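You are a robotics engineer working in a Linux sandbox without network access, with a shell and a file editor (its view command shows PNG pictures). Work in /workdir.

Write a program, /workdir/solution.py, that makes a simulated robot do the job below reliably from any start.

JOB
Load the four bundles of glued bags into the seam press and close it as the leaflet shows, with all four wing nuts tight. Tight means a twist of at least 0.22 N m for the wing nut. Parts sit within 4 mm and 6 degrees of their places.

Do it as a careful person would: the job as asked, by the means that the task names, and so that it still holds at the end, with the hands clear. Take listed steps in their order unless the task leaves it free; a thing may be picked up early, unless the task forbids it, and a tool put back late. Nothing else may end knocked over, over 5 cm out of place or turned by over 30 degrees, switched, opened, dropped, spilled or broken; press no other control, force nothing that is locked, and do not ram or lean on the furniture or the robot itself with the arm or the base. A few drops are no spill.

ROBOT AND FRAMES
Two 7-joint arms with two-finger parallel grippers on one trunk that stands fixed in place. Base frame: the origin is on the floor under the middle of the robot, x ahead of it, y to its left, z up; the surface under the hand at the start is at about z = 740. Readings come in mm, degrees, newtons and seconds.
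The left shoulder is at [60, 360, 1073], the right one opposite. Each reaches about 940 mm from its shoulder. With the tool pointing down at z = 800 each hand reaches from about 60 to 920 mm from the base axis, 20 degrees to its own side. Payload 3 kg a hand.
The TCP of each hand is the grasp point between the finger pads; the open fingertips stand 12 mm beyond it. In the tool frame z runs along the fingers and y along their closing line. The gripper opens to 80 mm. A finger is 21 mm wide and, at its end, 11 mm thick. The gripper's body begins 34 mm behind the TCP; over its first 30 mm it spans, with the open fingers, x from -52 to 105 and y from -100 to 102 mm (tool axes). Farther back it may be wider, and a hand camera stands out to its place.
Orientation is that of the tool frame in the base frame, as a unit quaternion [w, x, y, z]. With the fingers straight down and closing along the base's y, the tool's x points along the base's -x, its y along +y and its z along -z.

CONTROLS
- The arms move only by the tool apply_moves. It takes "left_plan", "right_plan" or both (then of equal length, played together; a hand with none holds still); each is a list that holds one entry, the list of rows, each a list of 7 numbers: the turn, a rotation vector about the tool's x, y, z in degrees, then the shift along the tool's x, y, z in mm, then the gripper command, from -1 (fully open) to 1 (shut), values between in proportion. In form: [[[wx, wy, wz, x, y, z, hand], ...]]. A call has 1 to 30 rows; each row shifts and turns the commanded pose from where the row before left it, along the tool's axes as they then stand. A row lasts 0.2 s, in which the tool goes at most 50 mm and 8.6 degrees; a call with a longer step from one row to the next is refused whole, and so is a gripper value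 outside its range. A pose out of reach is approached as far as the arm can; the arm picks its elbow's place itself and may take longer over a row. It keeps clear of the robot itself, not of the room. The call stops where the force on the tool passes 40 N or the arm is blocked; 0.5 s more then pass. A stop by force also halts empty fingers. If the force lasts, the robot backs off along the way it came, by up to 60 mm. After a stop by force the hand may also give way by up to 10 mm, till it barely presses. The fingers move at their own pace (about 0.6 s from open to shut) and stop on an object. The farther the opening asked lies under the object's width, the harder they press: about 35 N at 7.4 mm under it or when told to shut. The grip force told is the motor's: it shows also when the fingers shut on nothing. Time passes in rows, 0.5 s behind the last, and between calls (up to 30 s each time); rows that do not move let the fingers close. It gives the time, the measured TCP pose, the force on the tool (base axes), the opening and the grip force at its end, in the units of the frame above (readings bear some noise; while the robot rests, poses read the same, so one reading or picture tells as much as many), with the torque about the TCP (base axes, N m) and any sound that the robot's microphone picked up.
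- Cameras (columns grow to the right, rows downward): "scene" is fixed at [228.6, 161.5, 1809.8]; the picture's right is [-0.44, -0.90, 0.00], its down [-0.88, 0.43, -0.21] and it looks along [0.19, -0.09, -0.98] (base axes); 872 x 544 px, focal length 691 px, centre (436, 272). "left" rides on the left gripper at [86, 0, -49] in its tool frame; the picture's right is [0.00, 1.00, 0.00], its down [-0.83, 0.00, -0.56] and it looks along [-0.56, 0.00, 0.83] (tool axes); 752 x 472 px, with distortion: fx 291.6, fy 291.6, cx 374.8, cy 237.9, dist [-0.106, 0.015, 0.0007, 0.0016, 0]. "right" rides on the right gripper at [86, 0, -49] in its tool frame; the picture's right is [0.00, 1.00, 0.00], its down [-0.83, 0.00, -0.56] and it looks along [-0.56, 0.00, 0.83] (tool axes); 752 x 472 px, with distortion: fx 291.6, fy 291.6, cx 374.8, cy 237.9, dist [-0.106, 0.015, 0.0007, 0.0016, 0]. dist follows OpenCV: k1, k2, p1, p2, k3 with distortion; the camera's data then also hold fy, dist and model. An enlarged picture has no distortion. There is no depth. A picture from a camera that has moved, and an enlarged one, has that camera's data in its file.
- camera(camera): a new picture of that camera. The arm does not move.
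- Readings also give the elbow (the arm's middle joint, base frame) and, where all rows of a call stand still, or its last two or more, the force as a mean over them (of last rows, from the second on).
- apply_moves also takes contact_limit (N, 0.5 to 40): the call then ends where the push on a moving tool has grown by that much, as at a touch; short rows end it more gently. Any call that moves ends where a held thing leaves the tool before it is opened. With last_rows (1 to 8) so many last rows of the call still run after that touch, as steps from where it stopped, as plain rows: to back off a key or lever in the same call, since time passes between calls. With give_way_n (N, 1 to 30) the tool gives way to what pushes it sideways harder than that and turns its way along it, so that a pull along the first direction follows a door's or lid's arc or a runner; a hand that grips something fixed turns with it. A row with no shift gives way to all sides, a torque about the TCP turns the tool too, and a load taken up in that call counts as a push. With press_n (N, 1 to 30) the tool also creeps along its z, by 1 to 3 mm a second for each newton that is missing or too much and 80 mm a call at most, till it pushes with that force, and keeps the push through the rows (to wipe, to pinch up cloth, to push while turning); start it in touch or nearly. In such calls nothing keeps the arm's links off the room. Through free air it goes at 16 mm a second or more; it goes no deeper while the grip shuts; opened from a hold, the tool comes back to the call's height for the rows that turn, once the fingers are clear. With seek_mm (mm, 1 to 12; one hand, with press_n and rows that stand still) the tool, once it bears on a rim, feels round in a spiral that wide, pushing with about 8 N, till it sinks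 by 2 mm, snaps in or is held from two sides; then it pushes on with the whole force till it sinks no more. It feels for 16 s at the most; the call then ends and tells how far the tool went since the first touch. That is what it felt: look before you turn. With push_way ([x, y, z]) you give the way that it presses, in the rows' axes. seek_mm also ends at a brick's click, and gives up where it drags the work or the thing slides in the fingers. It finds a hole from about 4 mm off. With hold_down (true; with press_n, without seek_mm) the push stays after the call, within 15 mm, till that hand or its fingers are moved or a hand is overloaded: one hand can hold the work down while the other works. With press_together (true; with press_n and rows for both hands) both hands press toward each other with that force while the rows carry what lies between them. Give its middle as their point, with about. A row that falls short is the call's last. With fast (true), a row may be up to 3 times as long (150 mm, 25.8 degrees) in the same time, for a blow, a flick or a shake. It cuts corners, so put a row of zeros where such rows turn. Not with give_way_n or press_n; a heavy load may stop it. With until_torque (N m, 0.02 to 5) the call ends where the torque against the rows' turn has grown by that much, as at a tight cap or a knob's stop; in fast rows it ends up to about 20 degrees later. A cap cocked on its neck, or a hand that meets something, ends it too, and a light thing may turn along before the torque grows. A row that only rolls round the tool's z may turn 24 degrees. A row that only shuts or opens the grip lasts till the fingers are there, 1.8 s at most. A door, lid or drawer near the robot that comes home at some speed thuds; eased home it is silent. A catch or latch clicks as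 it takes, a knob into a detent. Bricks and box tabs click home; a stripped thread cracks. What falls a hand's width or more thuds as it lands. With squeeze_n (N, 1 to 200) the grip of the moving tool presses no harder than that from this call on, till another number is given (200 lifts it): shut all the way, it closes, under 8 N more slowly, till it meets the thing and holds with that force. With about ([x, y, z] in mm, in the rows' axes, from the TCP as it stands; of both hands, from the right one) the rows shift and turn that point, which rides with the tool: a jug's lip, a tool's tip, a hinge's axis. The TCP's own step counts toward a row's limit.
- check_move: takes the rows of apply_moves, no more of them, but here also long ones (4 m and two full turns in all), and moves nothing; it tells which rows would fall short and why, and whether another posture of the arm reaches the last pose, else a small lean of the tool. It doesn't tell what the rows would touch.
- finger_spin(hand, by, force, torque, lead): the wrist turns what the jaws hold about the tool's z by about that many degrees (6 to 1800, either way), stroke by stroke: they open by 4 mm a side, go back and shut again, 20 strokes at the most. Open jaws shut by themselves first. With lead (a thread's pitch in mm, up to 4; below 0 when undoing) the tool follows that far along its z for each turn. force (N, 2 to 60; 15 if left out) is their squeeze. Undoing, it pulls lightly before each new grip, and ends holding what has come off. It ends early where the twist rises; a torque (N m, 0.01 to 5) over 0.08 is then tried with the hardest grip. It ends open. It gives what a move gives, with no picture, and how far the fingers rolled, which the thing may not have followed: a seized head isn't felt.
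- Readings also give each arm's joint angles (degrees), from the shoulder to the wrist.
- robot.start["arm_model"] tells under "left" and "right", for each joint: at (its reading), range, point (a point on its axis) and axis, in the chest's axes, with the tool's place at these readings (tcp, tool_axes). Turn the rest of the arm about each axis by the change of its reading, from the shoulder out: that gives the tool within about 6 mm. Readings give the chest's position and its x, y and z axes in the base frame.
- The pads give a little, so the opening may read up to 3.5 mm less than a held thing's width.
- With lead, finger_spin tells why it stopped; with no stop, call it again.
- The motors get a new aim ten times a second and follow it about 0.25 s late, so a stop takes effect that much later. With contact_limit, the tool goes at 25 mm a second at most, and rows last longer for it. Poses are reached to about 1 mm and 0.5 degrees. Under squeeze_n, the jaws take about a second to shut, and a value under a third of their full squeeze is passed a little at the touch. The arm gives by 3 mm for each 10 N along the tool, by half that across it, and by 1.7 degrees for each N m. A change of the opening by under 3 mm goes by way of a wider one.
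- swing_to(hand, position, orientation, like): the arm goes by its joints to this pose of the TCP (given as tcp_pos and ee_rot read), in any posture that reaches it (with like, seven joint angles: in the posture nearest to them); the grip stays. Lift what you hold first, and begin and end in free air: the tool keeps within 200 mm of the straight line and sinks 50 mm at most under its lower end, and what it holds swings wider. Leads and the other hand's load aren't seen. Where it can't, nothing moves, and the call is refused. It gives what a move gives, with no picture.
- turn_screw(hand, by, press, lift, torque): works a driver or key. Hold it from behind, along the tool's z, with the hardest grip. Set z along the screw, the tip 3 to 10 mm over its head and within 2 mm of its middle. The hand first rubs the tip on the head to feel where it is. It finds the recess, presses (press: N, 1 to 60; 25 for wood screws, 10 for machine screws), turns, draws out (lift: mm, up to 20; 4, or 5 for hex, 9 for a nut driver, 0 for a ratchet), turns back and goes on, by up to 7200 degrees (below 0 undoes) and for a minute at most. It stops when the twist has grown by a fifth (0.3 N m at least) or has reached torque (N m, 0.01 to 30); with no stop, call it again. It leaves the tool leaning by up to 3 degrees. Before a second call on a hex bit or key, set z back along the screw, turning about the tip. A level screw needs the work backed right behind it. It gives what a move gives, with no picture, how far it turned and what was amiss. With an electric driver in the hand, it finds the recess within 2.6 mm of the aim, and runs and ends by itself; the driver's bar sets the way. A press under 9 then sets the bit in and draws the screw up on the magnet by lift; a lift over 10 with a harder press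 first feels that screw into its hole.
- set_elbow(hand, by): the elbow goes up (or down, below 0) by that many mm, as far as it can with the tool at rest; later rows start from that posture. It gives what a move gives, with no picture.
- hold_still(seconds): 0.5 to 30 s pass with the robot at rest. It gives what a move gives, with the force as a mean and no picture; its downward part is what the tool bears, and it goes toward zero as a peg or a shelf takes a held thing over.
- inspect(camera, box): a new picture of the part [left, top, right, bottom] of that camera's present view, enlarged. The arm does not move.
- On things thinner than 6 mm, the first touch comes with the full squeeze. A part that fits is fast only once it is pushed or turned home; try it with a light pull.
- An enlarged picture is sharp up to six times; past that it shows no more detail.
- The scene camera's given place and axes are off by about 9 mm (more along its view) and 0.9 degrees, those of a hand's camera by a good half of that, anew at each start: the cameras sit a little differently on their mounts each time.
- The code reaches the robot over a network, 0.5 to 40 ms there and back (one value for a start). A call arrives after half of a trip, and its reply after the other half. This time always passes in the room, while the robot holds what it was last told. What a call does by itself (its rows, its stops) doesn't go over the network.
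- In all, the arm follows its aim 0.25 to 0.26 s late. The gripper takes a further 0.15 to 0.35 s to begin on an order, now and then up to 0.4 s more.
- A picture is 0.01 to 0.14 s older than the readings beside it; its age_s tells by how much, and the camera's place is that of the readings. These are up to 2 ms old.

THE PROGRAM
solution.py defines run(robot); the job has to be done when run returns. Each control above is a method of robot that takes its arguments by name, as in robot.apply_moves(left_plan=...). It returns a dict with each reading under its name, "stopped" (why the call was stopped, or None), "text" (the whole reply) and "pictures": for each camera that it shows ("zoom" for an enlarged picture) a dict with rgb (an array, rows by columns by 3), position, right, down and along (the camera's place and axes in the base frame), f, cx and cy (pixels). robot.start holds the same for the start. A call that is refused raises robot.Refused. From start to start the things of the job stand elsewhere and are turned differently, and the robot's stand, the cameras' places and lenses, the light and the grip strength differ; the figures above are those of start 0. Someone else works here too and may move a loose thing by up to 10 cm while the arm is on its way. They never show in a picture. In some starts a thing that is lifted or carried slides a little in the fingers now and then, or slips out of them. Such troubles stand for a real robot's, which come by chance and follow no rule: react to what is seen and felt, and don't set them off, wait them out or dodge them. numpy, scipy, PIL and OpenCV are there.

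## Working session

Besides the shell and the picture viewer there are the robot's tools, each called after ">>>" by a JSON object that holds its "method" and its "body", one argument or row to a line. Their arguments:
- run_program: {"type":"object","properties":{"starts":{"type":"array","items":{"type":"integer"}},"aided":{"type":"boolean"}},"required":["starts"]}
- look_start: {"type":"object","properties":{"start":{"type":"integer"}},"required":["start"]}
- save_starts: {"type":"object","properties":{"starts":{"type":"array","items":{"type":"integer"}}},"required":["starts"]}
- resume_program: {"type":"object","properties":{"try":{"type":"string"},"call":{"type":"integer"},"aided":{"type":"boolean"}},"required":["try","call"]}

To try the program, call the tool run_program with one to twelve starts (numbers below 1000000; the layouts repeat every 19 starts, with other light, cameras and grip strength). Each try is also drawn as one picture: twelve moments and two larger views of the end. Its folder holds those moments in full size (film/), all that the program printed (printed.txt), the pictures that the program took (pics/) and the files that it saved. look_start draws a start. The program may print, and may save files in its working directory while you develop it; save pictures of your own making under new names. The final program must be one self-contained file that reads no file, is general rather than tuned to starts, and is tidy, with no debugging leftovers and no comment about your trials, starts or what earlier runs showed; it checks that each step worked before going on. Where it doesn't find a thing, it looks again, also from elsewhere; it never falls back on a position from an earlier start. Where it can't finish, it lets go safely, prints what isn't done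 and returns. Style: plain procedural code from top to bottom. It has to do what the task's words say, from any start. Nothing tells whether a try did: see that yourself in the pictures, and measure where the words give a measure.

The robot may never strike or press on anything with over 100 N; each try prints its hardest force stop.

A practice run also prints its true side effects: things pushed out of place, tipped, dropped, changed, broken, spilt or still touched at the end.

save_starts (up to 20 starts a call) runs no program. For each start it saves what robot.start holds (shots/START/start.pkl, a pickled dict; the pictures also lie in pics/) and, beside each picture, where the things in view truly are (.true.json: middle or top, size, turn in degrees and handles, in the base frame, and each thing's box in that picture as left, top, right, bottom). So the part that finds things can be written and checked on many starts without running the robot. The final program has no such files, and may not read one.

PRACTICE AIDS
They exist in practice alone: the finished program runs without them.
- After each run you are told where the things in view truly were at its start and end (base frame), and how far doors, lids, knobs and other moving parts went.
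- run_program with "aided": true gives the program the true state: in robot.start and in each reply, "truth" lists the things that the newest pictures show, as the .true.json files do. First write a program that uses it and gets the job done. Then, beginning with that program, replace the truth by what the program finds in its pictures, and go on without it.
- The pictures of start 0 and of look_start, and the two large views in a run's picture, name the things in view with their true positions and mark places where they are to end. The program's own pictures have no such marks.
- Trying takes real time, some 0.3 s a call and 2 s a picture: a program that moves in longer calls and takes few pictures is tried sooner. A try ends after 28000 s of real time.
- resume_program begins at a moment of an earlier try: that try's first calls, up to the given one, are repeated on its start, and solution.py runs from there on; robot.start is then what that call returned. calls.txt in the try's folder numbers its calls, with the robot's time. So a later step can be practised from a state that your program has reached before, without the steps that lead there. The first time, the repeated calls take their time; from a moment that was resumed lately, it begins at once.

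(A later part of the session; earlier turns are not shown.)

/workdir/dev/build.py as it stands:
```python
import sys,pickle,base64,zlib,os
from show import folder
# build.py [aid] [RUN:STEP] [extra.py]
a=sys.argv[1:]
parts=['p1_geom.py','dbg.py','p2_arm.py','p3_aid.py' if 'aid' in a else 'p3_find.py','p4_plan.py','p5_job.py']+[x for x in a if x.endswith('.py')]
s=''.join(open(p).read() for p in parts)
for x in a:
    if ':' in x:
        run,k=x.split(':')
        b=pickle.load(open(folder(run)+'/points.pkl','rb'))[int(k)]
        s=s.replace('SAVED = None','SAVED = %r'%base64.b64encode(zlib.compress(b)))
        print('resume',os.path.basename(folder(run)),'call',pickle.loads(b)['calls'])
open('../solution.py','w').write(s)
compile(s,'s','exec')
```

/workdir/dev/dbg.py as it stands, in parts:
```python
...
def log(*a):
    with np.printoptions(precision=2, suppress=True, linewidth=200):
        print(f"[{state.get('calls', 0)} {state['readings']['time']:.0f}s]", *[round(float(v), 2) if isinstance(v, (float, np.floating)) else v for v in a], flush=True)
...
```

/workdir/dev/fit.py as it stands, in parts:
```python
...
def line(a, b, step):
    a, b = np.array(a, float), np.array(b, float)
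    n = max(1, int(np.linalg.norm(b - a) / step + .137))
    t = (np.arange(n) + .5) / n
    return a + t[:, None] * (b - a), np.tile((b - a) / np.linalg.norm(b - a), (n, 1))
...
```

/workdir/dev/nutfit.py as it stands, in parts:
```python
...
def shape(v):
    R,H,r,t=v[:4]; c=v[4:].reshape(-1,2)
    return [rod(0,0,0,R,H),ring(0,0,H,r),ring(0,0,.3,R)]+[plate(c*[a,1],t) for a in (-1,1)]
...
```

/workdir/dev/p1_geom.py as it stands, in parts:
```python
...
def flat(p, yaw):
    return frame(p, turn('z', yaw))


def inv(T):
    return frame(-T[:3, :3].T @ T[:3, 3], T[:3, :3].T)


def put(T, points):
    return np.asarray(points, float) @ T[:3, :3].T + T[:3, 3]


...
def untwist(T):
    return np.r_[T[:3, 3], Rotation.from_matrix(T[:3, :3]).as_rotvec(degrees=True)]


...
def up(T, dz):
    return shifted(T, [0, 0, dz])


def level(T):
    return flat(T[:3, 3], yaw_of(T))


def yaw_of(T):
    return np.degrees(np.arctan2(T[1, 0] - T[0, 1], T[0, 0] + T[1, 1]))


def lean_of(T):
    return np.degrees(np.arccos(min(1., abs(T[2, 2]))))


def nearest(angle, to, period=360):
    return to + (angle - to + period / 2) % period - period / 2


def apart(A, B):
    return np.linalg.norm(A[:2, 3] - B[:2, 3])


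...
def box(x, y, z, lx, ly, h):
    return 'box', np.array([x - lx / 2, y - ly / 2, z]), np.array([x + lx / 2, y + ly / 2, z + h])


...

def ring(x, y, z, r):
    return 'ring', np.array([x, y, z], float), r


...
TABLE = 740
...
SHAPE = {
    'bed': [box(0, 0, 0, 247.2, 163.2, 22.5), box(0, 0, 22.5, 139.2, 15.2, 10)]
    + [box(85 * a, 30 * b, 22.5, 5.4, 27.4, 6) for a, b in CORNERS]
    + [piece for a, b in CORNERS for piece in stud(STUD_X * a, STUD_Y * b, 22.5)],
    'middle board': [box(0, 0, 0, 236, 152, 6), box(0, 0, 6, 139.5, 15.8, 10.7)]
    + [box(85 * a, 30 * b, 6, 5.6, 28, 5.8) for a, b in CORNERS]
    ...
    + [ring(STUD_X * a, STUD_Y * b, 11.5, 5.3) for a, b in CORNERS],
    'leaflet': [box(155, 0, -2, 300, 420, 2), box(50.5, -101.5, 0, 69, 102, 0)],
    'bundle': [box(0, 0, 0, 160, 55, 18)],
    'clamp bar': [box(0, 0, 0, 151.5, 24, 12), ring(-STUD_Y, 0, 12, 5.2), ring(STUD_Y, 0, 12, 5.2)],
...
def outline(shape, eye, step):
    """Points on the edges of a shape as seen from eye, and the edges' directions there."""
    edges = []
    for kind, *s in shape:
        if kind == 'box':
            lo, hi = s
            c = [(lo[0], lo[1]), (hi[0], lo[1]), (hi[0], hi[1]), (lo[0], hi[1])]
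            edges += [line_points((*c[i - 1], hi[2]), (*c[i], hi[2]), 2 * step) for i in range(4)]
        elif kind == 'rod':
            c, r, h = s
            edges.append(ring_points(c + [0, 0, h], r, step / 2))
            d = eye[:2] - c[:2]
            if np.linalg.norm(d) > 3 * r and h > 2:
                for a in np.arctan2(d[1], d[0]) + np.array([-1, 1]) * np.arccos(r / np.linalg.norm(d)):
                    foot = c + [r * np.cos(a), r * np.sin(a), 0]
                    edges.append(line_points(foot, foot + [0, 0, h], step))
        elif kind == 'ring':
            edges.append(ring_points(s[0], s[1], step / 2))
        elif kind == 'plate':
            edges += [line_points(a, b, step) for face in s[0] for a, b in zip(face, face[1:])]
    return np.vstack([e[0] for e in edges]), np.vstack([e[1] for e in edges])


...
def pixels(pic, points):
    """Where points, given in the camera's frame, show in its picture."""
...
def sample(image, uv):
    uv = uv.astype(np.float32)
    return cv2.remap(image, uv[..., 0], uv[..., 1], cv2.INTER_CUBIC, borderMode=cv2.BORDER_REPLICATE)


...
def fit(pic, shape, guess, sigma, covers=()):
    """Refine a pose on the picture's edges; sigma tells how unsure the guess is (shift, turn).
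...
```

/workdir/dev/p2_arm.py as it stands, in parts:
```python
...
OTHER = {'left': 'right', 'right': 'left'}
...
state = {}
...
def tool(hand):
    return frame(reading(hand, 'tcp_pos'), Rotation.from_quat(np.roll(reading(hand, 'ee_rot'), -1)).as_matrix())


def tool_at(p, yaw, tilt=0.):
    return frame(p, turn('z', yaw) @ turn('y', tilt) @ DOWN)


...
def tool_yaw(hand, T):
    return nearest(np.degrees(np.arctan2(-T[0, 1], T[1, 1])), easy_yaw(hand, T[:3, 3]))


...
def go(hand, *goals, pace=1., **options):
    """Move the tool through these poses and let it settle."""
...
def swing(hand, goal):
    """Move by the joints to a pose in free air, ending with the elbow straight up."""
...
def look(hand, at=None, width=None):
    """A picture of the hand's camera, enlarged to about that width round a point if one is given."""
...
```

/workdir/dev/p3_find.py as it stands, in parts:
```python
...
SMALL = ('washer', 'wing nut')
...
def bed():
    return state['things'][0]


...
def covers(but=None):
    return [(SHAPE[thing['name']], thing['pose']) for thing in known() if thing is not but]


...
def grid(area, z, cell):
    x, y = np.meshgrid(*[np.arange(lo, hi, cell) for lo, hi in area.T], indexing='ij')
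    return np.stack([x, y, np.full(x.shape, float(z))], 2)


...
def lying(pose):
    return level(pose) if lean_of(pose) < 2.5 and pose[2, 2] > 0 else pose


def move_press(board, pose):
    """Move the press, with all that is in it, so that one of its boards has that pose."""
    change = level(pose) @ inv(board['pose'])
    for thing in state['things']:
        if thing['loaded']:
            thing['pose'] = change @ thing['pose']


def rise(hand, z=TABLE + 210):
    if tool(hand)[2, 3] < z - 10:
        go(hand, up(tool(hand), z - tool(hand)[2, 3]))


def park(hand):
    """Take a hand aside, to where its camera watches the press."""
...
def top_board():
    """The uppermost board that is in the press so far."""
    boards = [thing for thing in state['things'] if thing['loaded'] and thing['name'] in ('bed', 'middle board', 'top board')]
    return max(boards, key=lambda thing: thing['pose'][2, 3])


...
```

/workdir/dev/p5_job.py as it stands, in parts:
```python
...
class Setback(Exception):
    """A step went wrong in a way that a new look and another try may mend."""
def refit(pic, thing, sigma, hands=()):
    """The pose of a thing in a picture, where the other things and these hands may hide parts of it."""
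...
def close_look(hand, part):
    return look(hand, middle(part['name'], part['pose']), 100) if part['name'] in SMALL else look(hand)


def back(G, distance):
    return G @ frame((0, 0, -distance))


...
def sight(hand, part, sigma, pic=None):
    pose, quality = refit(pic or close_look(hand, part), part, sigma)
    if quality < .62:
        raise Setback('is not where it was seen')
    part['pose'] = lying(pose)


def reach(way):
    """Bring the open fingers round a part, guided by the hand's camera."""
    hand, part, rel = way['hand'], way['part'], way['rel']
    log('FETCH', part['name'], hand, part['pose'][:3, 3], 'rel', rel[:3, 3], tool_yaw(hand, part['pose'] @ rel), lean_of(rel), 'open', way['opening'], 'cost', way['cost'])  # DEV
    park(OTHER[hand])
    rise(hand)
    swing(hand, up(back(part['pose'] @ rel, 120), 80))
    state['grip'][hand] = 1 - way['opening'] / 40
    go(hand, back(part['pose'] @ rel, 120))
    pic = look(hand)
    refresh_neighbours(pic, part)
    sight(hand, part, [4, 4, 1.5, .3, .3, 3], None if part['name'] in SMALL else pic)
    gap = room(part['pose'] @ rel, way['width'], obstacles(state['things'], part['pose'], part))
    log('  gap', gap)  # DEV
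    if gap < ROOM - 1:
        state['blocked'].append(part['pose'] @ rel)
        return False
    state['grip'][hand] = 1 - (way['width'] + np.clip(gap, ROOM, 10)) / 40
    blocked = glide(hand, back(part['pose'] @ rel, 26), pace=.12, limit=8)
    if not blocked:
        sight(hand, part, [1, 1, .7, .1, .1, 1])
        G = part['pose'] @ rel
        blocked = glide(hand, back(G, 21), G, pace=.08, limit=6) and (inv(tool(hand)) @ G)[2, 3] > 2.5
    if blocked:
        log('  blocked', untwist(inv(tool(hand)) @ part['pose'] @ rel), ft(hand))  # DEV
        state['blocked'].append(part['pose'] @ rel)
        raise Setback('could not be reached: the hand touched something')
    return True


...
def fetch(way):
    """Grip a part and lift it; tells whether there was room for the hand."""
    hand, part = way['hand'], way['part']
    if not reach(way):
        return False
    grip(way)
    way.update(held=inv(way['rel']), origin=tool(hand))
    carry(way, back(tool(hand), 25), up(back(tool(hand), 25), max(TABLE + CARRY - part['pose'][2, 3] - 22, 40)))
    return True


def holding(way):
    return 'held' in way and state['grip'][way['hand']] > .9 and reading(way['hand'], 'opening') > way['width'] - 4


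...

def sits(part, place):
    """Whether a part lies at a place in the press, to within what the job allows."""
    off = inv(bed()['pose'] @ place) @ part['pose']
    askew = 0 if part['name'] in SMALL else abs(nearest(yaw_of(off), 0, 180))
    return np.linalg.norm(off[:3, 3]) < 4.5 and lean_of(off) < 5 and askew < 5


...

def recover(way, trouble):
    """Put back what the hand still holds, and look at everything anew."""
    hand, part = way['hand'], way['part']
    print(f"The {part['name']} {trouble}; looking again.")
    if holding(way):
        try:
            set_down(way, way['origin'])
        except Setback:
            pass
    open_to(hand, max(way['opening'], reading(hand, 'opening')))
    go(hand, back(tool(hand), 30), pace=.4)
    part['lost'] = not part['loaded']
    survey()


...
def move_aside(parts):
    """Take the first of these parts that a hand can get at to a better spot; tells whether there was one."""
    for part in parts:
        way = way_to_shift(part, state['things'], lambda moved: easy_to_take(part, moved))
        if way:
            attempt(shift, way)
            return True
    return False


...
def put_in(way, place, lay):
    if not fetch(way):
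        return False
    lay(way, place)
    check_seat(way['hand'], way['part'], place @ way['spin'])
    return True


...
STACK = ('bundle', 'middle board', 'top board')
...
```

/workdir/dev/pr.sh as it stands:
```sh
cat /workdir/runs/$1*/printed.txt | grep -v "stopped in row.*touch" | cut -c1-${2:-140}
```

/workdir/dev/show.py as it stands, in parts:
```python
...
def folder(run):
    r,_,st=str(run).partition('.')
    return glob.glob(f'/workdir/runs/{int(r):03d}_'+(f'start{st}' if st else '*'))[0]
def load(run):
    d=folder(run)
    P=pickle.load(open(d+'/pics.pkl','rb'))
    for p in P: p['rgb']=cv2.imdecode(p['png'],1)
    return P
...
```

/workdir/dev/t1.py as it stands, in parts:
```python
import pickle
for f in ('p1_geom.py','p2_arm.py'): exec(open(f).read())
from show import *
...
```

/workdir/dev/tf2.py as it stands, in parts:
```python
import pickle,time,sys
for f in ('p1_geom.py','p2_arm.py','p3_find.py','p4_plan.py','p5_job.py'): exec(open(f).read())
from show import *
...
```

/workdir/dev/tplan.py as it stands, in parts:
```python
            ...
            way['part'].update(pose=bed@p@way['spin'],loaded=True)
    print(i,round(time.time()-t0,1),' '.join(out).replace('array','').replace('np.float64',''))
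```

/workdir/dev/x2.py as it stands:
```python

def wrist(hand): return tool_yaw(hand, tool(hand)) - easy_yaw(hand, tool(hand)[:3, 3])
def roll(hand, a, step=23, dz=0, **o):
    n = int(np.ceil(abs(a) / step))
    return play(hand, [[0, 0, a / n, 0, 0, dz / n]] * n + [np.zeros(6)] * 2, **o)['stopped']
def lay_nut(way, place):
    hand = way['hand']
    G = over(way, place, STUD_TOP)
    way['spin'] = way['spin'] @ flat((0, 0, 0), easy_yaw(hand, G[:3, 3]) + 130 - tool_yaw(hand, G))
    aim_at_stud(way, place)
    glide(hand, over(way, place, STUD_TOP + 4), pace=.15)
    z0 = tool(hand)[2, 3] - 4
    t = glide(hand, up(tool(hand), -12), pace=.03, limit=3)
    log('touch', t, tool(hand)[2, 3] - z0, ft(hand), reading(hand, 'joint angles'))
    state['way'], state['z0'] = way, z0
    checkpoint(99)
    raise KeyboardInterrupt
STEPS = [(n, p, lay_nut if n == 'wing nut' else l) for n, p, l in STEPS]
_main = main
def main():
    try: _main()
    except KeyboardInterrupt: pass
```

```bash
cd /workdir/dev; ./pr.sh 026 130 | awk '/STEP 0/{f=1} f' | grep -v "spot\|gap" | head -230
```

```text
[87 82s] STEP 0
[87 82s] FETCH bundle right [ 465.72 -266.77  738.61] rel [-8.  0. 24.] 87.86 0.0 open 65 cost 0.02
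[93 95s]     fit right bundle [ 0.95  2.65 -0.34 -0.01 -0.01  0.08] 0.98
[95 100s]     fit right bundle [-0.01 -0.48 -0.09  0.   -0.    0.22] 0.17
The bundle is not where it was seen; looking again.
[104 113s]     press bed [ 0.49 -0.21  0.08  0.04  0.18  0.14] 0.93
[112 113s]   survey left {} 0
[124 120s]   survey right {} 0
[124 120s] FETCH bundle left [ 430.09 -206.92  739.44] rel [ 8. -0. 24.] -90.5 0.0 open 65 cost 0.0
[130 133s]     fit left bundle [ 3.15  0.25 -0.44 -0.01 -0.01 -0.06] 1.0
[130 133s]     fit left bundle [ 1.19 -0.31 -0.51  0.    0.   -0.03] 1.0
[132 138s]     fit left bundle [ 2.14  0.49 -0.48 -0.   -0.02 -0.05] 0.96
[134 143s]   opening 53.8 [-0.3  -0.3   0.7   0.07  0.06  0.07]
[138 152s]     in hand [-2.09  0.16  0.06  0.16 -0.16 -0.03] 0.96
[138 152s]     fit left bed [ 0.86 -0.33  0.53 -0.01 -0.05  0.02] 0.94
[141 158s]   left 5.01
[146 164s]     fit left bed [ 0.83  0.54 -0.4  -0.04 -0.04 -0.07] 0.95
[146 164s]     fit left bundle [ 0.01  0.05 -0.91  0.04 -0.03  0.1 ] 1.0
[146 164s] STEP 1
[146 164s] FETCH bundle left [ 550.05 -129.08  738.87] rel [ 8. -0. 24.] -87.2 0.0 open 65 cost 0.03
[151 171s]     fit left bundle [ 1.4  -3.25  0.2  -0.   -0.   -0.34] 0.96
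[151 171s]     fit left bundle [ 1.93  2.59 -0.3  -0.   -0.05 -0.05] 0.99
[153 176s]     fit left bundle [-0.09 -0.21  0.55 -0.   -0.01 -0.01] 0.95
[155 181s]   opening 54.3 [-0.2   0.9  -1.2   0.01  0.01 -0.03]
[159 190s]     in hand [-0.76  0.15  0.79  0.   -0.16 -0.02] 0.97
[159 190s]     fit left bed [-0.42  0.54  0.82 -0.   -0.03  0.19] 0.86
[162 195s]   left 4.07
[167 201s]     fit left bed [-0.88 -0.59 -0.28 -0.02  0.02 -0.05] 0.91
[167 201s]     fit left bundle [-0.58  0.06 -0.41  0.01  0.21  0.27] 0.99
[167 201s] STEP 2
[167 201s] FETCH clamp bar left [551.99 125.61 737.6 ] rel [-24.   0.  17.] -96.17 0.0 open 31.5 cost 2.69
[172 207s]     fit left bed [-0.63  0.07 -0.89  0.03 -0.11 -0.1 ] 0.92
[172 207s]     fit left clamp bar [-0.47  0.51  0.33 -0.01 -0.   -0.2 ] 0.99
[172 207s]     fit left clamp bar [-0.73  0.74  0.19  0.    0.05 -0.13] 1.0
[174 212s]     fit left clamp bar [-0.69  0.17  1.14 -0.    0.02 -0.15] 0.78
[176 217s]   opening 23.5 [-0.5  -0.6  -0.7   0.    0.02 -0.04]
[178 219s]     in hand [ 2.08  0.17 -1.53 -0.01  0.22 -0.07] 0.99
[181 226s]   left 7.0
[184 231s] FETCH middle board left [413.7  433.67 737.67] rel [ 0.   0.  19.5] -92.01 0.0 open 26 cost 0.1
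[189 238s]     fit left middle board [-0.84  1.86  0.81 -0.    0.09 -0.03] 0.99
[191 243s]     fit left middle board [ 0.34 -0.11  1.31 -0.04  0.03 -0.05] 0.96
[193 248s]   opening 15.5 [-0.5  -0.2  -0.7   0.12 -0.1   0.08]
[196 254s]     in hand [ 0.37  0.2  -0.41 -0.01  0.02 -0.19] 0.9
[198 256s]     fit right bed [ 1.18 -1.82 -0.45 -0.08 -0.04  0.1 ] 0.86
[198 256s]     fit right middle board [-0.53 -2.69 -0.99 -0.05 -0.12 -0.04] 0.96
[200 260s]   hop [0. 0.] False -9.0 [-0.4  -0.6  -1.8  -0.02 -0.01 -0.01]
[202 266s]   left 4.43
[207 272s]     fit left bed [-0.93 -1.55  0.52  0.01  0.01 -0.03] 0.93
[207 272s]     fit left middle board [-0.46 -0.44  0.02  0.08 -0.01 -0.15] 0.98
[207 272s] STEP 3
[207 272s] FETCH bundle right [ 635.32 -233.55  739.27] rel [-8.  0. 24.] 91.43 0.0 open 65 cost 0.02
[214 281s]     fit right bundle [ 1.12 -1.2  -0.44  0.   -0.01  0.18] 0.97
[216 286s]     fit right bundle [-0.43  1.24  0.15 -0.    0.02 -0.08] 0.9
[218 291s]   opening 54.3 [-0.3   0.3   0.4  -0.08  0.   -0.01]
[222 300s]     in hand [ 1.54 -0.12  0.96 -0.    0.31 -0.13] 0.93
[222 300s]     fit right middle board [ 0.19 -0.8  -0.49  0.01  0.   -0.02] 0.9
[225 306s]   left 5.95
[230 311s]     fit right middle board [ 0.78 -0.5  -0.63  0.01 -0.01 -0.2 ] 0.92
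[230 311s]     fit right bundle [-0.2  -1.51 -1.39  0.11  0.07  0.43] 0.78
[230 311s] STEP 4
[230 311s] FETCH bundle right [ 354.85 -129.55  738.86] rel [-8.  0. 24.] 81.95 0.0 open 65 cost 0.06
[235 318s]     fit right bundle [ 0.66 -1.34 -1.21  0.   -0.02  0.05] 0.86
[237 323s]     fit right bundle [ 1.02  0.12 -0.73 -0.    0.02 -0.12] 0.9
[239 328s]   opening 54.2 [ 0.4  -1.2   2.    0.22  0.    0.  ]
[243 336s]     in hand [ 0.33 -0.3   0.89  0.   -0.29 -0.15] 0.94
[243 336s]     fit right middle board [ 0.53  0.26 -0.2  -0.   -0.   -0.05] 0.89
[246 341s]   left 8.2
[251 347s]     fit right middle board [-0.72 -1.    0.19  0.01  0.    0.08] 0.94
[251 347s]     fit right bundle [-0.15  0.95 -4.18 -0.1   0.78 -0.13] 0.94
[251 347s] STEP 5
[251 347s] FETCH top board left [596.63 428.94 740.76] rel [ 0.   0.  26.5] -89.03 0.0 open 26 cost 0.06
[258 356s]     fit left top board [ 5.02  1.36 -0.67  0.09 -0.17 -0.21] 0.98
[260 361s]     fit left top board [ 0.6  -0.86 -0.37  0.03 -0.04  0.13] 0.93
[262 366s]   opening 15.8 [-0.4  -0.6   0.2   0.21 -0.02  0.13]
[265 373s]     in hand [-0.24  0.19 -0.06 -0.11 -0.27 -0.2 ] 0.96
[267 374s]     fit right bed [-0.17 -3.31 -0.3   0.02 -0.01 -0.13] 0.69
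[267 374s]     fit right top board [-0.71 -4.11 -0.74  0.06 -0.13 -0.11] 0.83
[269 377s]   hop [0. 0.] True 0.6 [ 0.3   0.9  -3.6  -0.01  0.03 -0.03]
[271 380s]   hop [1.6 0. ] True 1.0 [ 0.4   0.8  -3.4  -0.02  0.02  0.  ]
[273 382s]   hop [0.8  1.39] True 0.8 [-1.4   0.4  -1.2  -0.18  0.15 -0.08]
[275 384s]   hop [-0.8   1.39] True 0.5 [ 0.    0.   -3.8   0.04  0.   -0.01]
[277 388s]   hop [-1.6  0. ] False -8.0 [ 0.3  0.6 -3.6  0.   0.   0. ]
[279 392s]   left 8.83
[284 398s]     fit left middle board [0. 0. 0. 0. 0. 0.] 0.0
[284 398s]     fit left top board [-1.8   1.08  2.21 -0.63  1.83  0.07] 0.94
[284 398s] STEP 6
[284 398s] FETCH clamp bar left [621.77 100.78 738.3 ] rel [24.  -0.  14.5] -105.11 0.0 open 34 cost 1.31
[289 404s]     fit left top board [ 0.39  4.07  1.17  0.    0.06 -0.87] 0.2
[289 404s]     fit left wing nut [-0.06  1.78 -0.11 -0.   -0.    0.02] 0.97
[289 404s]     fit left clamp bar [ 0.87  1.5   0.21 -0.    0.05  0.17] 1.0
[291 409s]     fit left clamp bar [-0.01 -0.53  0.3   0.    0.01 -0.09] 0.87
[293 414s]   opening 23.4 [ 0.1   0.4  -0.5   0.05 -0.04 -0.01]
[297 423s]     in hand [-0.33  0.22  1.43 -0.02  0.31 -0.2 ] 0.9
[297 423s]     studs [-0.49  1.68 -0.28 -0.01  0.    0.08] 0.98
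[300 430s]   hop [0. 0.] False -6.8 [-0.3  -0.2  -0.8   0.02  0.    0.  ]
[302 433s]   left 5.04
[307 439s]     fit left top board [-1.17 -2.44  0.44  0.    0.01  0.37] 0.49
[307 439s]     fit left clamp bar [ 0.57 -0.08 -0.84  0.01  0.14  0.12] 0.99
[307 439s] STEP 7
[307 439s] FETCH clamp bar left [539.01 -19.01 740.  ] rel [-33.    0.   14.5] -96.39 0.0 open 34 cost 1.75
[312 446s]     fit left top board [-2.33  2.73  0.21 -0.01  0.01  0.04] 0.84
[312 446s]     fit left clamp bar [-0.49  0.48 -0.67  0.    0.01  0.18] 1.0
[314 451s]     fit left clamp bar [-0.25 -1.31  0.44  0.    0.01 -0.07] 0.92
[316 456s]   opening 23.4 [ 0.    1.1  -0.5   0.    0.01  0.02]
[320 464s]     in hand [ 0.14  0.21  0.3  -0.    0.47  0.04] 0.98
[320 464s]     studs [ 0.7  -1.18  0.15  0.    0.01  0.02] 0.92
[323 470s]   hop [0. 0.] False -7.4 [ 0.4  -0.4  -1.4   0.01  0.05  0.  ]
[325 474s]   left 10.69
The clamp bar does not go down to its place; looking again.
[329 484s]   left 6.8
[339 497s]     press top board [-3.55 -0.28  1.7   0.06  0.1  -0.37] 0.84
[341 497s]   survey left {} 0
[350 502s]   survey right {} 0
[350 502s] FETCH clamp bar left [542.71 -18.74 739.19] rel [-33.    0.   14.5] -96.41 0.0 open 34 cost 1.75
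[356 513s]     fit left top board [-2.34  3.55  0.25 -0.01  0.01 -0.04] 0.83
[356 513s]     fit left clamp bar [ 0.42  0.26  0.21  0.    0.05 -0.08] 1.0
[358 518s]     fit left clamp bar [-0.74 -0.88 -0.17  0.    0.01  0.06] 0.92
[360 522s]   opening 23.4 [-0.1   1.1   1.2   0.29 -0.05  0.05]
[364 530s]     in hand [ 0.07  0.2  -1.13 -0.01  0.48  0.06] 0.97
[364 530s]     studs [ 0.18  1.45 -0.06 -0.01  0.   -0.07] 0.94
[367 537s]   hop [0. 0.] False -8.6 [ 0.2  -0.2  -1.    0.    0.06  0.02]
[369 540s]   left 12.21
The clamp bar does not go down to its place; looking again.
[373 551s]   left 8.3
[383 563s]     press top board [-5.11 -1.51  1.8   0.02  0.1  -0.14] 0.89
[385 563s]   survey left {} 0
[395 568s]   survey right {} 0
[395 568s] FETCH clamp bar left [545.01 -20.55 739.59] rel [-33.    0.   14.5] -97.12 0.0 open 34 cost 1.74
[401 580s]     fit left top board [-2.99  2.49  0.26 -0.    0.02  0.22] 0.87
[401 580s]     fit left clamp bar [ 0.74  2.71 -0.11 -0.    0.03  0.08] 1.0
[403 585s]     fit left clamp bar [-0.69 -1.32  0.41  0.    0.01  0.  ] 0.93
[405 589s]   opening 23.5 [-0.2   0.2   0.3  -0.06  0.    0.01]
[409 598s]     in hand [-0.27  0.06 -0.36  0.    0.65 -0.14] 0.97
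[409 598s]     studs [-0.61 -1.38  0.32  0.    0.01  0.14] 0.94
[412 604s]   hop [0. 0.] False -7.9 [-1.1  -0.2  -0.8   0.01  0.05 -0.03]
[414 608s]   left 9.06
[419 613s]     fit left top board [-1.85  0.07  0.13  0.    0.   -0.06] 0.59
[419 613s]     fit left clamp bar [ 1.17 -0.91  2.2   0.    0.26 -0.25] 0.72
[419 613s] STEP 8
[419 613s] FETCH washer right [474.08 -99.08 739.47] rel [ 0.  0. 14.] 86.76 0.0 open 32 cost 0.03
[426 622s]     fit right top board [ 0.01 -3.75  0.03 -0.   -0.    0.37] 0.32
[427 622s]     fit right washer [-0.11 -0.28 -0.98  0.04  0.01  0.  ] 0.95
[429 627s]     fit right washer [ 0.83 -0.43  0.33 -0.01  0.    0.  ] 0.78
[431 632s]   opening 20.4 [ 0.1  -0.1   0.5  -0.01 -0.01  0.03]
[433 634s]     in hand [-0.16  0.01  0.06  0.56  0.18 -0.  ] 0.89
[436 639s]     in hand [-0.21  0.61  0.45  0.09  0.07  0.  ] 0.92
[436 639s]     stud [-0.17 -0.59  0.24] 0.85
[438 644s]   hop [0. 0.] False -7.9 [ 0.1   0.6   1.4  -0.01  0.02  0.01]
[440 646s]   left 11.81
The washer does not go down to its place; looking again.
[443 653s]   left 7.6
[455 671s]     press top board [-0.58  0.58  0.57  0.02 -0.   -0.17] 0.88
[457 671s]   survey left {} 0
[466 677s]   survey right {} 0
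[466 677s] FETCH washer right [471.69 -99.49 740.15] rel [ 0.  0. 14.] 87.08 0.0 open 32 cost 0.02
[472 688s]     fit right top board [ 0.   -1.62 -0.01  0.    0.    0.4 ] 0.32
[473 688s]     fit right washer [-0.4  -0.56 -2.04  0.09  0.02  0.  ] 0.97
[475 693s]     fit right washer [ 0.72 -0.35  1.32 -0.02  0.   -0.  ] 0.78
[477 698s]   opening 20.1 [ 0.6   0.   -0.5   0.02 -0.03  0.01]
[479 701s]     in hand [-0.26  0.29  0.67  0.7   0.4   0.  ] 0.87
[482 705s]     in hand [-0.22  0.64  0.46 -0.01 -0.05  0.  ] 0.91
[482 705s]     stud [0.84 2.73 0.23] 0.46
The washer was not put in: the stud is not where it was seen; looking again.
[485 712s]   left 4.9
[497 730s]     press top board [0.03 0.94 0.54 0.   0.01 0.04] 0.77
[499 730s]   survey left {} 0
[509 736s]   survey right {} 0
[509 736s] FETCH washer right [ 474.25 -100.13  739.93] rel [ 0.  0. 14.] 87.25 0.0 open 32 cost 0.02
[515 748s]     fit right top board [-3.91 -1.69 -0.81 -0.03 -0.07  0.57] 0.32
[516 748s]     fit right washer [-0.51 -1.91 -1.91  0.08  0.01  0.  ] 0.94
[518 753s]     fit right washer [-1.08 -0.07  1.01 -0.02  0.   -0.  ] 0.76
[520 758s]   opening 19.8 [-0.3  -0.4   1.   -0.03 -0.01  0.02]
[522 760s]     in hand [-0.27  0.55  0.45  1.05 -0.01 -0.  ] 0.91
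[525 765s]     in hand [-0.19  0.56  0.41 -0.01  0.16  0.  ] 0.93
[525 765s]     stud [ 0.81 -0.01  0.49] 0.89
[527 769s]   hop [0. 0.] False -6.7 [-0.2  -1.4  -0.8  -0.01 -0.01 -0.02]
[529 772s]   left 13.75
The washer does not go down to its place; looking again.
[532 779s]   left 6.2
[544 796s]     press top board [-1.04  1.35  0.61  0.02  0.03 -0.11] 0.76
[546 796s]   survey left {} 0
[555 802s]   survey right {} 0
[555 802s] FETCH washer right [ 476.02 -101.24  739.79] rel [ 0.  0. 14.] 87.08 0.0 open 32 cost 0.02
[561 813s]     fit right top board [-1.31 -2.39 -0.45 -0.   -0.03  0.26] 0.43
[562 813s]     fit right washer [ 0.59 -1.53 -2.08  0.03 -0.01  0.  ] 0.94
[564 818s]     fit right washer [-1.    0.16  1.95 -0.01 -0.   -0.  ] 0.81
[566 823s]   opening 19.8 [ 0.5   0.7   0.   -0.02  0.   -0.02]
[568 826s]     in hand [-0.33  0.71  0.27  0.94  0.13 -0.  ] 0.9
[571 830s]     in hand [-0.14  0.44  0.35  0.03  0.13  0.  ] 0.95
[571 830s]     stud [0.01 1.3  0.08] 0.82
[573 835s]   hop [0. 0.] False -8.8 [ 0.    0.    0.2   0.02  0.03 -0.05]
[575 837s]   left 14.6
The washer does not go down to its place; looking again.
[578 845s]   left 8.6
[590 862s]     press top board [-0.41 -0.61  0.43  0.01  0.01  0.  ] 0.71
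[592 862s]   survey left {} 0
[605 869s]   survey right {} 0
[605 869s] FETCH washer right [478.39 -98.87 739.98] rel [ 0.  0. 14.] 87.08 0.0 open 32 cost 0.02
[611 881s]     fit right top board [-4.07 -3.49 -0.73 -0.03 -0.07  0.17] 0.59
[612 881s]     fit right washer [ 1.11  1.79 -1.51  0.08  0.03  0.  ] 0.96
[614 886s]     fit right washer [ 0.06 -1.05  0.41 -0.01  0.    0.  ] 0.77
[616 891s]   opening 19.6 [ 0.2  -0.2  -0.6   0.01 -0.01  0.  ]
[618 894s]     in hand [-0.22  0.26  0.6   0.63 -0.13  0.  ] 0.93
[621 898s]     in hand [-0.16  0.54  0.39 -0.03  0.05  0.  ] 0.96
[621 898s]     stud [-1.54  0.11 -0.1 ] 0.83
[623 903s]   hop [0. 0.] False -8.5 [ 0.5  -0.3   0.9   0.03 -0.02 -0.04]
[625 905s]   left 11.97
The washer does not go down to its place; looking again.
[628 913s]   left 5.6
[640 930s]     press top board [-3.3  -1.51  0.55  0.04  0.01  0.2 ] 0.63
[641 930s]     press top board [-8.01 -2.63  0.47 -0.01  0.02  0.44] 0.7
[642 930s]     press top board [16.7  -1.35  0.11  0.02 -0.01  0.1 ] 0.55
[643 930s]     press top board [ 16.21 -85.8    0.11   0.02  -0.     0.42] 0.38
[645 930s]   survey left {} 0
[649 936s]     press top board [ 1.33 -2.14  0.22 -0.03  0.02  0.11] 0.71
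[655 936s]   survey right {} 0
[655 936s] FETCH washer right [ 478.69 -104.93  740.78] rel [ 0.  0. 14.] 87.24 0.0 open 32 cost 0.02
[661 948s]     fit right top board [-3.96 -0.61 -0.62 -0.01 -0.06  0.09] 0.6
[662 948s]     fit right washer [ 2.09 -2.   -1.8   0.05 -0.01  0.  ] 0.94
[664 953s]     fit right washer [ 0.86 -0.01  0.73 -0.01  0.    0.  ] 0.78
[666 958s]   opening 19.6 [ 0.4   0.    0.    0.02 -0.02  0.  ]
[668 961s]     in hand [-0.3   0.52  0.38  0.75  0.16  0.  ] 0.88
[671 965s]     in hand [-0.18  0.56  0.41  0.    0.02  0.  ] 0.94
[671 965s]     stud [-1.94  2.07 -0.14] 0.77
[673 968s]   hop [0. 0.] True 0.2 [-0.3  -1.1   0.3   0.    0.01  0.02]
[675 971s]   hop [1. 0.] True 0.2 [ 0.3  -0.3   0.5  -0.01  0.01 -0.01]
[677 973s]   hop [0.5  0.87] True 1.5 [-0.9   0.5  -0.1   0.   -0.01  0.03]
[679 976s]   hop [-0.5   0.87] True 0.3 [-0.7  -0.3   0.7   0.01  0.01 -0.03]
[681 978s]   hop [-1.  0.] True 1.2 [ 0.2   0.3   0.2   0.01 -0.01  0.  ]
[683 981s]   hop [-0.5  -0.87] True 1.0 [-1.   -0.4   0.3   0.01  0.02  0.01]
```

```bash
cd /workdir/dev; export OMP_NUM_THREADS=1; python show.py 26 222 230 243 251 >/dev/null; cp ../pics/a.png ../pics/b.png;  python show.py 26 267 284 289 419 >/dev/null
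```

```text
(no output)
```

View /workdir/pics/b.png

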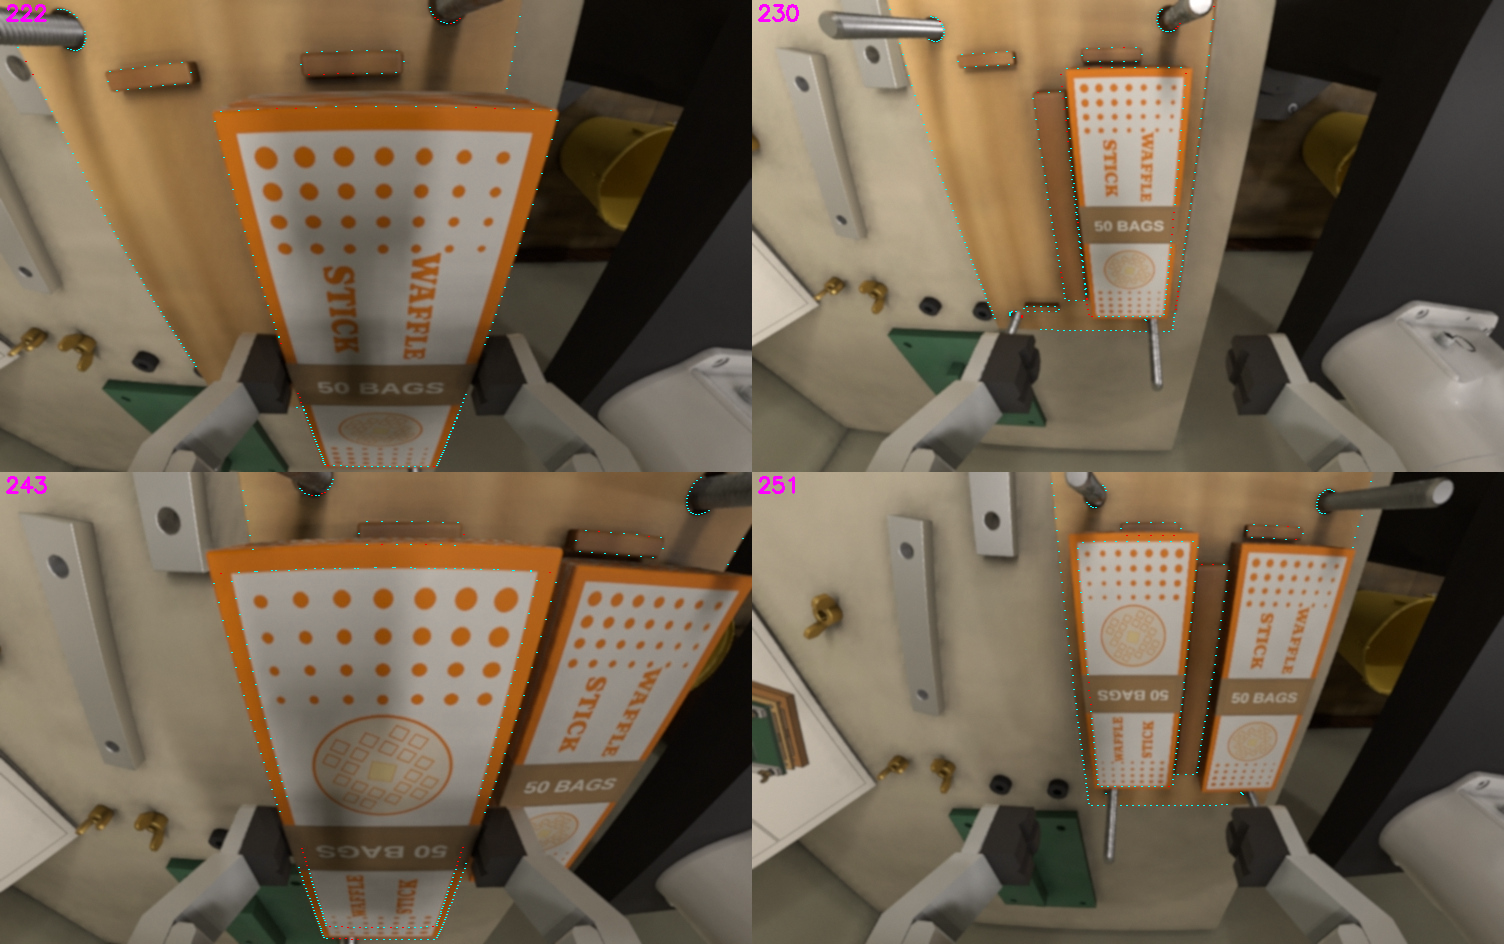

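View /workdir/pics/a.png

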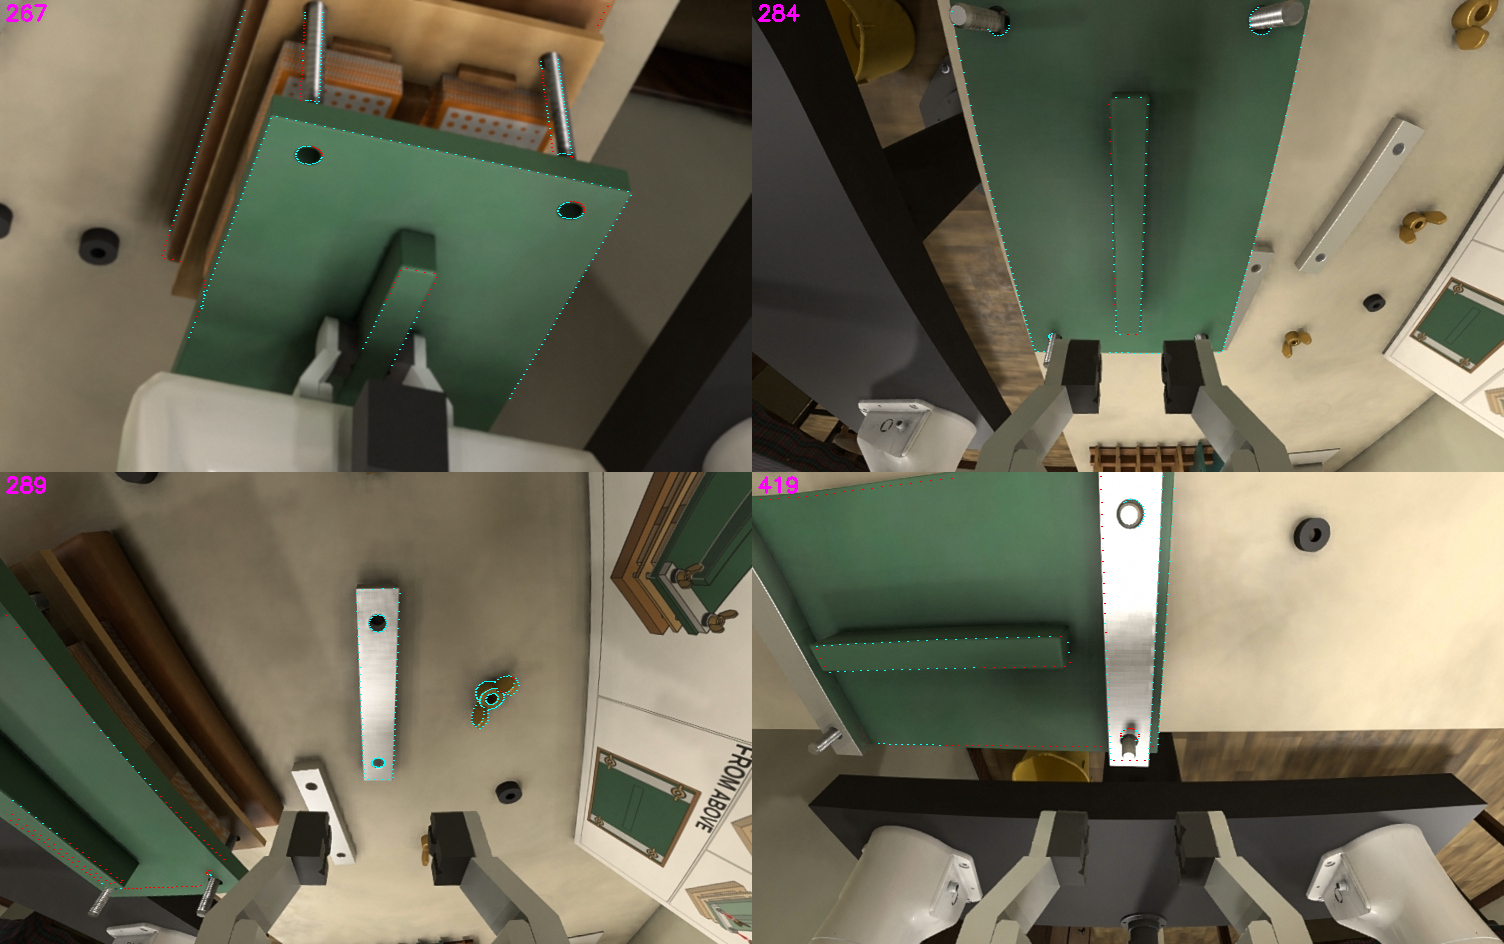

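```bash
cd /workdir/dev; export OMP_NUM_THREADS=1; cat > t3.py <<'EOF'
import pickle
for f in ('p1_geom.py','p2_arm.py','p3_find.py'): exec(open(f).read())
from show import *
out=[]
for run,call,guess in ((26,214,flat((635,-233,739),91.4)),(26,151,flat((550,-129,739),-87)),(26,130,flat((430,-207,739),-90))):
    pic=[p for p in load(run) if p['call']==call][0]
    T,q=fit(pic,SHAPE['bundle'],guess,[4,4,1.5,.3,.3,3]); print(q,T[:3,3])
    g=grid(np.array([[-90,-35],[90,35]]),18,.125); im=sample(pic['rgb'],pixels(pic,put(inv(pic['camera'])@T,g.reshape(-1,3))).reshape(*g.shape[:2],2))
    im=np.ascontiguousarray(im.transpose(1,0,2))
    for x in range(-90,91,5): cv2.line(im,((x+90)*8,0),((x+90)*8,25 if x%10==0 else 12),(0,0,255),1)
    cv2.rectangle(im,(80,60),(1360,500),(0,0,255),1)
    out.append(im[:,:,::-1])
    L=np.log(im+40.)
    px=np.abs(np.diff(L[100:460].mean(0),axis=0)).sum(1); py=np.abs(np.diff(L[:,200:1200].mean(1),axis=0)).sum(1)
    from scipy.signal import find_peaks
    from scipy.ndimage import gaussian_filter1d as G
    for p,o in ((G(px,2),90),(G(py,2),35)):
        k=find_peaks(p,height=p.max()*.25)[0]; print([(round((i+.5)/8-o,1),round(p[i],2)) for i in k.tolist()].__repr__().replace('np.float64',''))
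cv2.imwrite('../pics/a.png',cv2.resize(np.vstack(out),None,fx=.7,fy=.7))
EOF
python t3.py
```

```text
0.9651162790697675 [ 636.50241031 -232.36227069  738.75912733]
[(-79.9, (1.49)), (80.1, (1.49))]
[(-27.4, (1.5)), (27.4, (1.55))]
0.9883720930232558 [ 547.38263873 -127.27630848  738.56564781]
[(-79.9, (1.37)), (80.1, (1.67))]
[(-27.4, (1.61)), (27.4, (1.6))]
1.0 [ 430.41898069 -205.74437032  738.90279462]
[(-80.1, (1.64)), (79.9, (1.61))]
[(-27.4, (1.55)), (27.4, (1.51))]
```

View /workdir/pics/a.png

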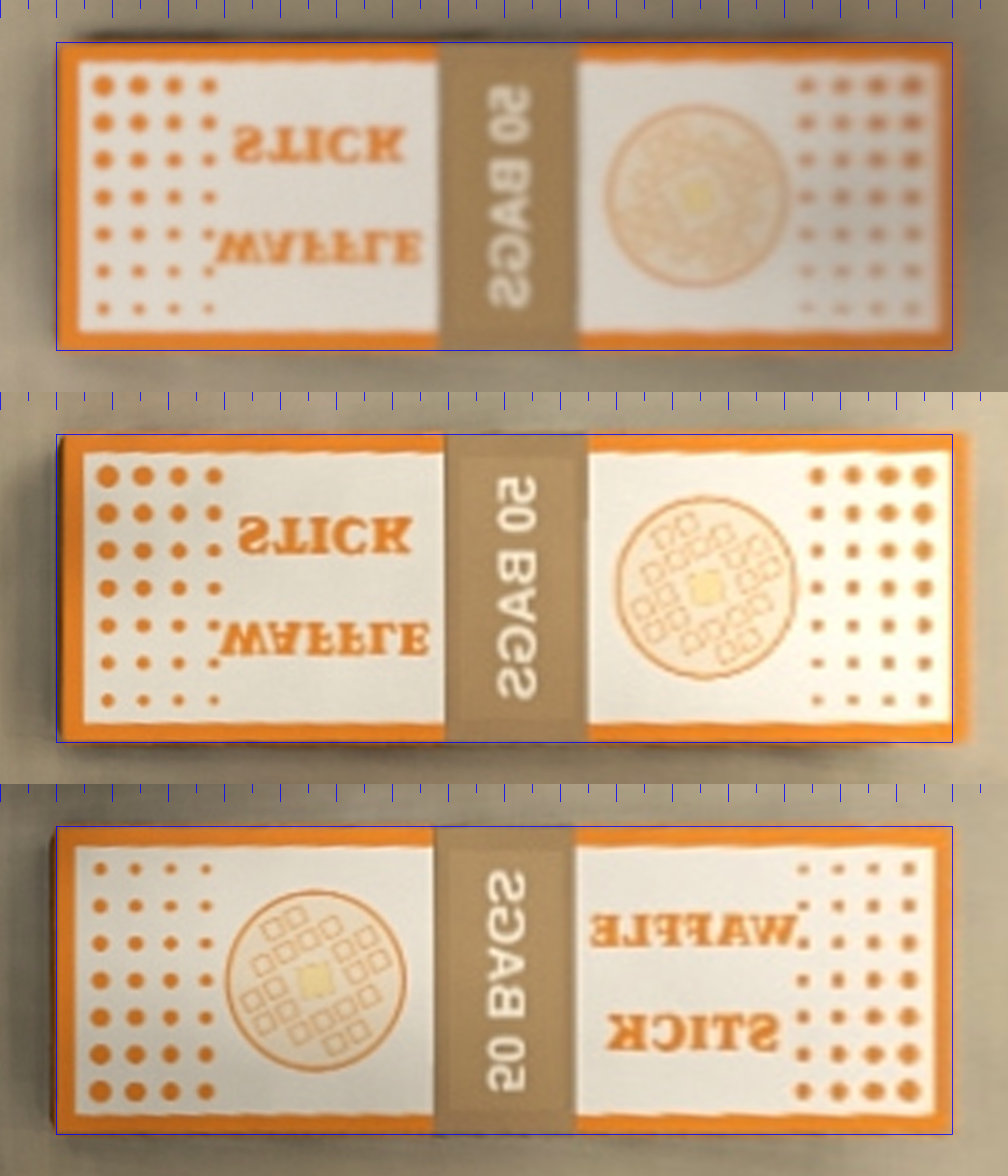

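```bash
cd /workdir/dev; export OMP_NUM_THREADS=1
python - <<'EOF'
s=open('p1_geom.py').read()
s=s.replace('''def ring(x, y, z, r):''','''def panel(x, y, z, lx, ly):
    return 'panel', *box(x, y, z, lx, ly, 0)[1:]


def ring(x, y, z, r):''')
s=s.replace("""'bundle': [box(0, 0, 0, 160, 55, 18)],""","""'bundle': [box(0, 0, 0, 160, 55, 18), panel(-44.7, 0, 18, 64.2, 47.7), panel(44.7, 0, 18, 64.2, 47.7)],""")
s=s.replace("box(50.5, -101.5, 0, 69, 102, 0)]","panel(50.5, -101.5, 0, 69, 102)]")
s=s.replace('''        if kind == 'box':
            lo, hi = s
''','''        if kind in ('box', 'panel'):
            lo, hi = s
''')
open('p1_geom.py','w').write(s)
s=open('p3_find.py').read()
s=s.replace("thing['pose'] = change @ thing['pose']","thing['pose'] = level(change @ thing['pose'])")
open('p3_find.py','w').write(s)
s=open('p5_job.py').read()
s=s.replace('''        raise Setback('is not where it was seen')
    part['pose'] = lying(pose)
''','''        raise Setback('is not where it was seen')
    part['pose'] = lying(pose)
''')
a=s.index('def sits(');b=s.index('def recover(')
s=s[:a]+'''def sits(name, pose, place):
    """Whether a part in that pose lies flat at a place in the press."""
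    off = inv(bed()['pose'] @ place) @ pose
    askew = 0 if name in SMALL else abs(nearest(yaw_of(off), 0, 180))
    return np.linalg.norm(off[:3, 3]) < 3.6 and lean_of(off) < (1.2 if name in STACK else 5) and askew < 4


def check_seat(hand, part, place):
    """Look from above whether a part that was let go lies at its place."""
    name, under = part['name'], top_board()
    go(hand, up(tool(hand), max(TABLE + place[2, 3] + 80, TABLE + 165) - tool(hand)[2, 3]))
    part['pose'] = bed()['pose'] @ place
    pic = look(hand)
    pose, quality = refit(pic, under, [2, 2, 1, .1, .1, .5])
    if quality > .7:
        move_press(under, pose)
    part['pose'] = bed()['pose'] @ place
    pose, quality = refit(close_look(hand, part) if name in SMALL else pic, part, [2, 2, 2, 1, 1, 1])
    if quality > .6 and sits(name, pose, place):
        part['loaded'] = True
    elif quality > .6:
        part['pose'] = pose
    return part['loaded']


'''+s[b:]
s=s.replace('''    if not fetch(way):
        return False
    lay(way, place)
    check_seat(way['hand'], way['part'], place @ way['spin'])
    return True
''','''    hand, part = way['hand'], way['part']
    if apart(part['pose'], bed()['pose'] @ place) < 6:
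        hover(way)
        if check_seat(hand, part, place @ way['spin']):
            return True
    if not fetch(way):
        return False
    lay(way, place)
    if not check_seat(hand, part, place @ way['spin']):
        raise Setback('does not lie at its place')
    return True
''')
s=s.replace('''        for part in parts:
            if name != 'wing nut' and sits(part, place):
                part.update(pose=bed()['pose'] @ place, loaded=True)
                return True
''','')
s=s.replace('''def reach(way):
    """Bring the open fingers round a part, guided by the hand's camera."""
    hand, part, rel = way['hand'], way['part'], way['rel']
    log('FETCH', part['name'], hand, part['pose'][:3, 3], 'rel', rel[:3, 3], tool_yaw(hand, part['pose'] @ rel), lean_of(rel), 'open', way['opening'], 'cost', way['cost'])  # DEV
    park(OTHER[hand])
    rise(hand)
    swing(hand, up(back(part['pose'] @ rel, 120), 80))
    state['grip'][hand] = 1 - way['opening'] / 40
    go(hand, back(part['pose'] @ rel, 120))
''','''def hover(way):
    hand, G = way['hand'], back(way['part']['pose'] @ way['rel'], 120)
    park(OTHER[hand])
    rise(hand)
    swing(hand, up(G, 80))
    state['grip'][hand] = 1 - way['opening'] / 40
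    go(hand, G)


def reach(way):
    """Bring the open fingers round a part, guided by the hand's camera."""
    hand, part, rel = way['hand'], way['part'], way['rel']
    log('FETCH', part['name'], hand, part['pose'][:3, 3], 'rel', rel[:3, 3], tool_yaw(hand, part['pose'] @ rel), lean_of(rel), 'open', way['opening'], 'cost', way['cost'])  # DEV
    hover(way)
''')
open('p5_job.py','w').write(s)
EOF
cat > t4.py <<'EOF'
import pickle
for f in ('p1_geom.py','p2_arm.py','p3_find.py'): exec(open(f).read())
from show import *
P=load(26); pts=pickle.load(open(folder(26)+'/points.pkl','rb'))
S=pickle.loads(pts[5]); state.update(S)
pic=[p for p in P if p['call']==251][0]
B=[t for t in S['things'] if t['name']=='bundle' and t['loaded'] and t['pose'][2,3]>780]
for b in B:
    T,q=fit(pic,SHAPE['bundle'],b['pose'],[2,2,2,1,1,1],covers(b)); print(untwist(inv(b['pose'])@T).round(2),q)
pic=[p for p in P if p['call']==243][0]
rel=tool_at((8,0,24),0)
for s in (0,180):
  G=pic['tool']@inv(flat((0,0,0),s)@tool_at((-8,0,24),0))
  T,q=fit(pic,SHAPE['bundle'],G,[2,.4,2,.25,1,.25]); print(untwist(inv(G)@T).round(2),q)
EOF
python t4.py; python build.py x2.py
```

```text
[ 0.29  0.74  0.4   0.02 -0.14  0.5 ] 0.8588235294117647
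[ 0.06  0.64 -2.71 -0.17 -0.1  -0.43] 0.6882352941176471
[-3.58 -0.13  1.78  0.01 -0.35  0.07] 0.6286764705882353
[ 3.02  0.34  1.41 -0.    0.37  0.04] 0.73992673992674
```

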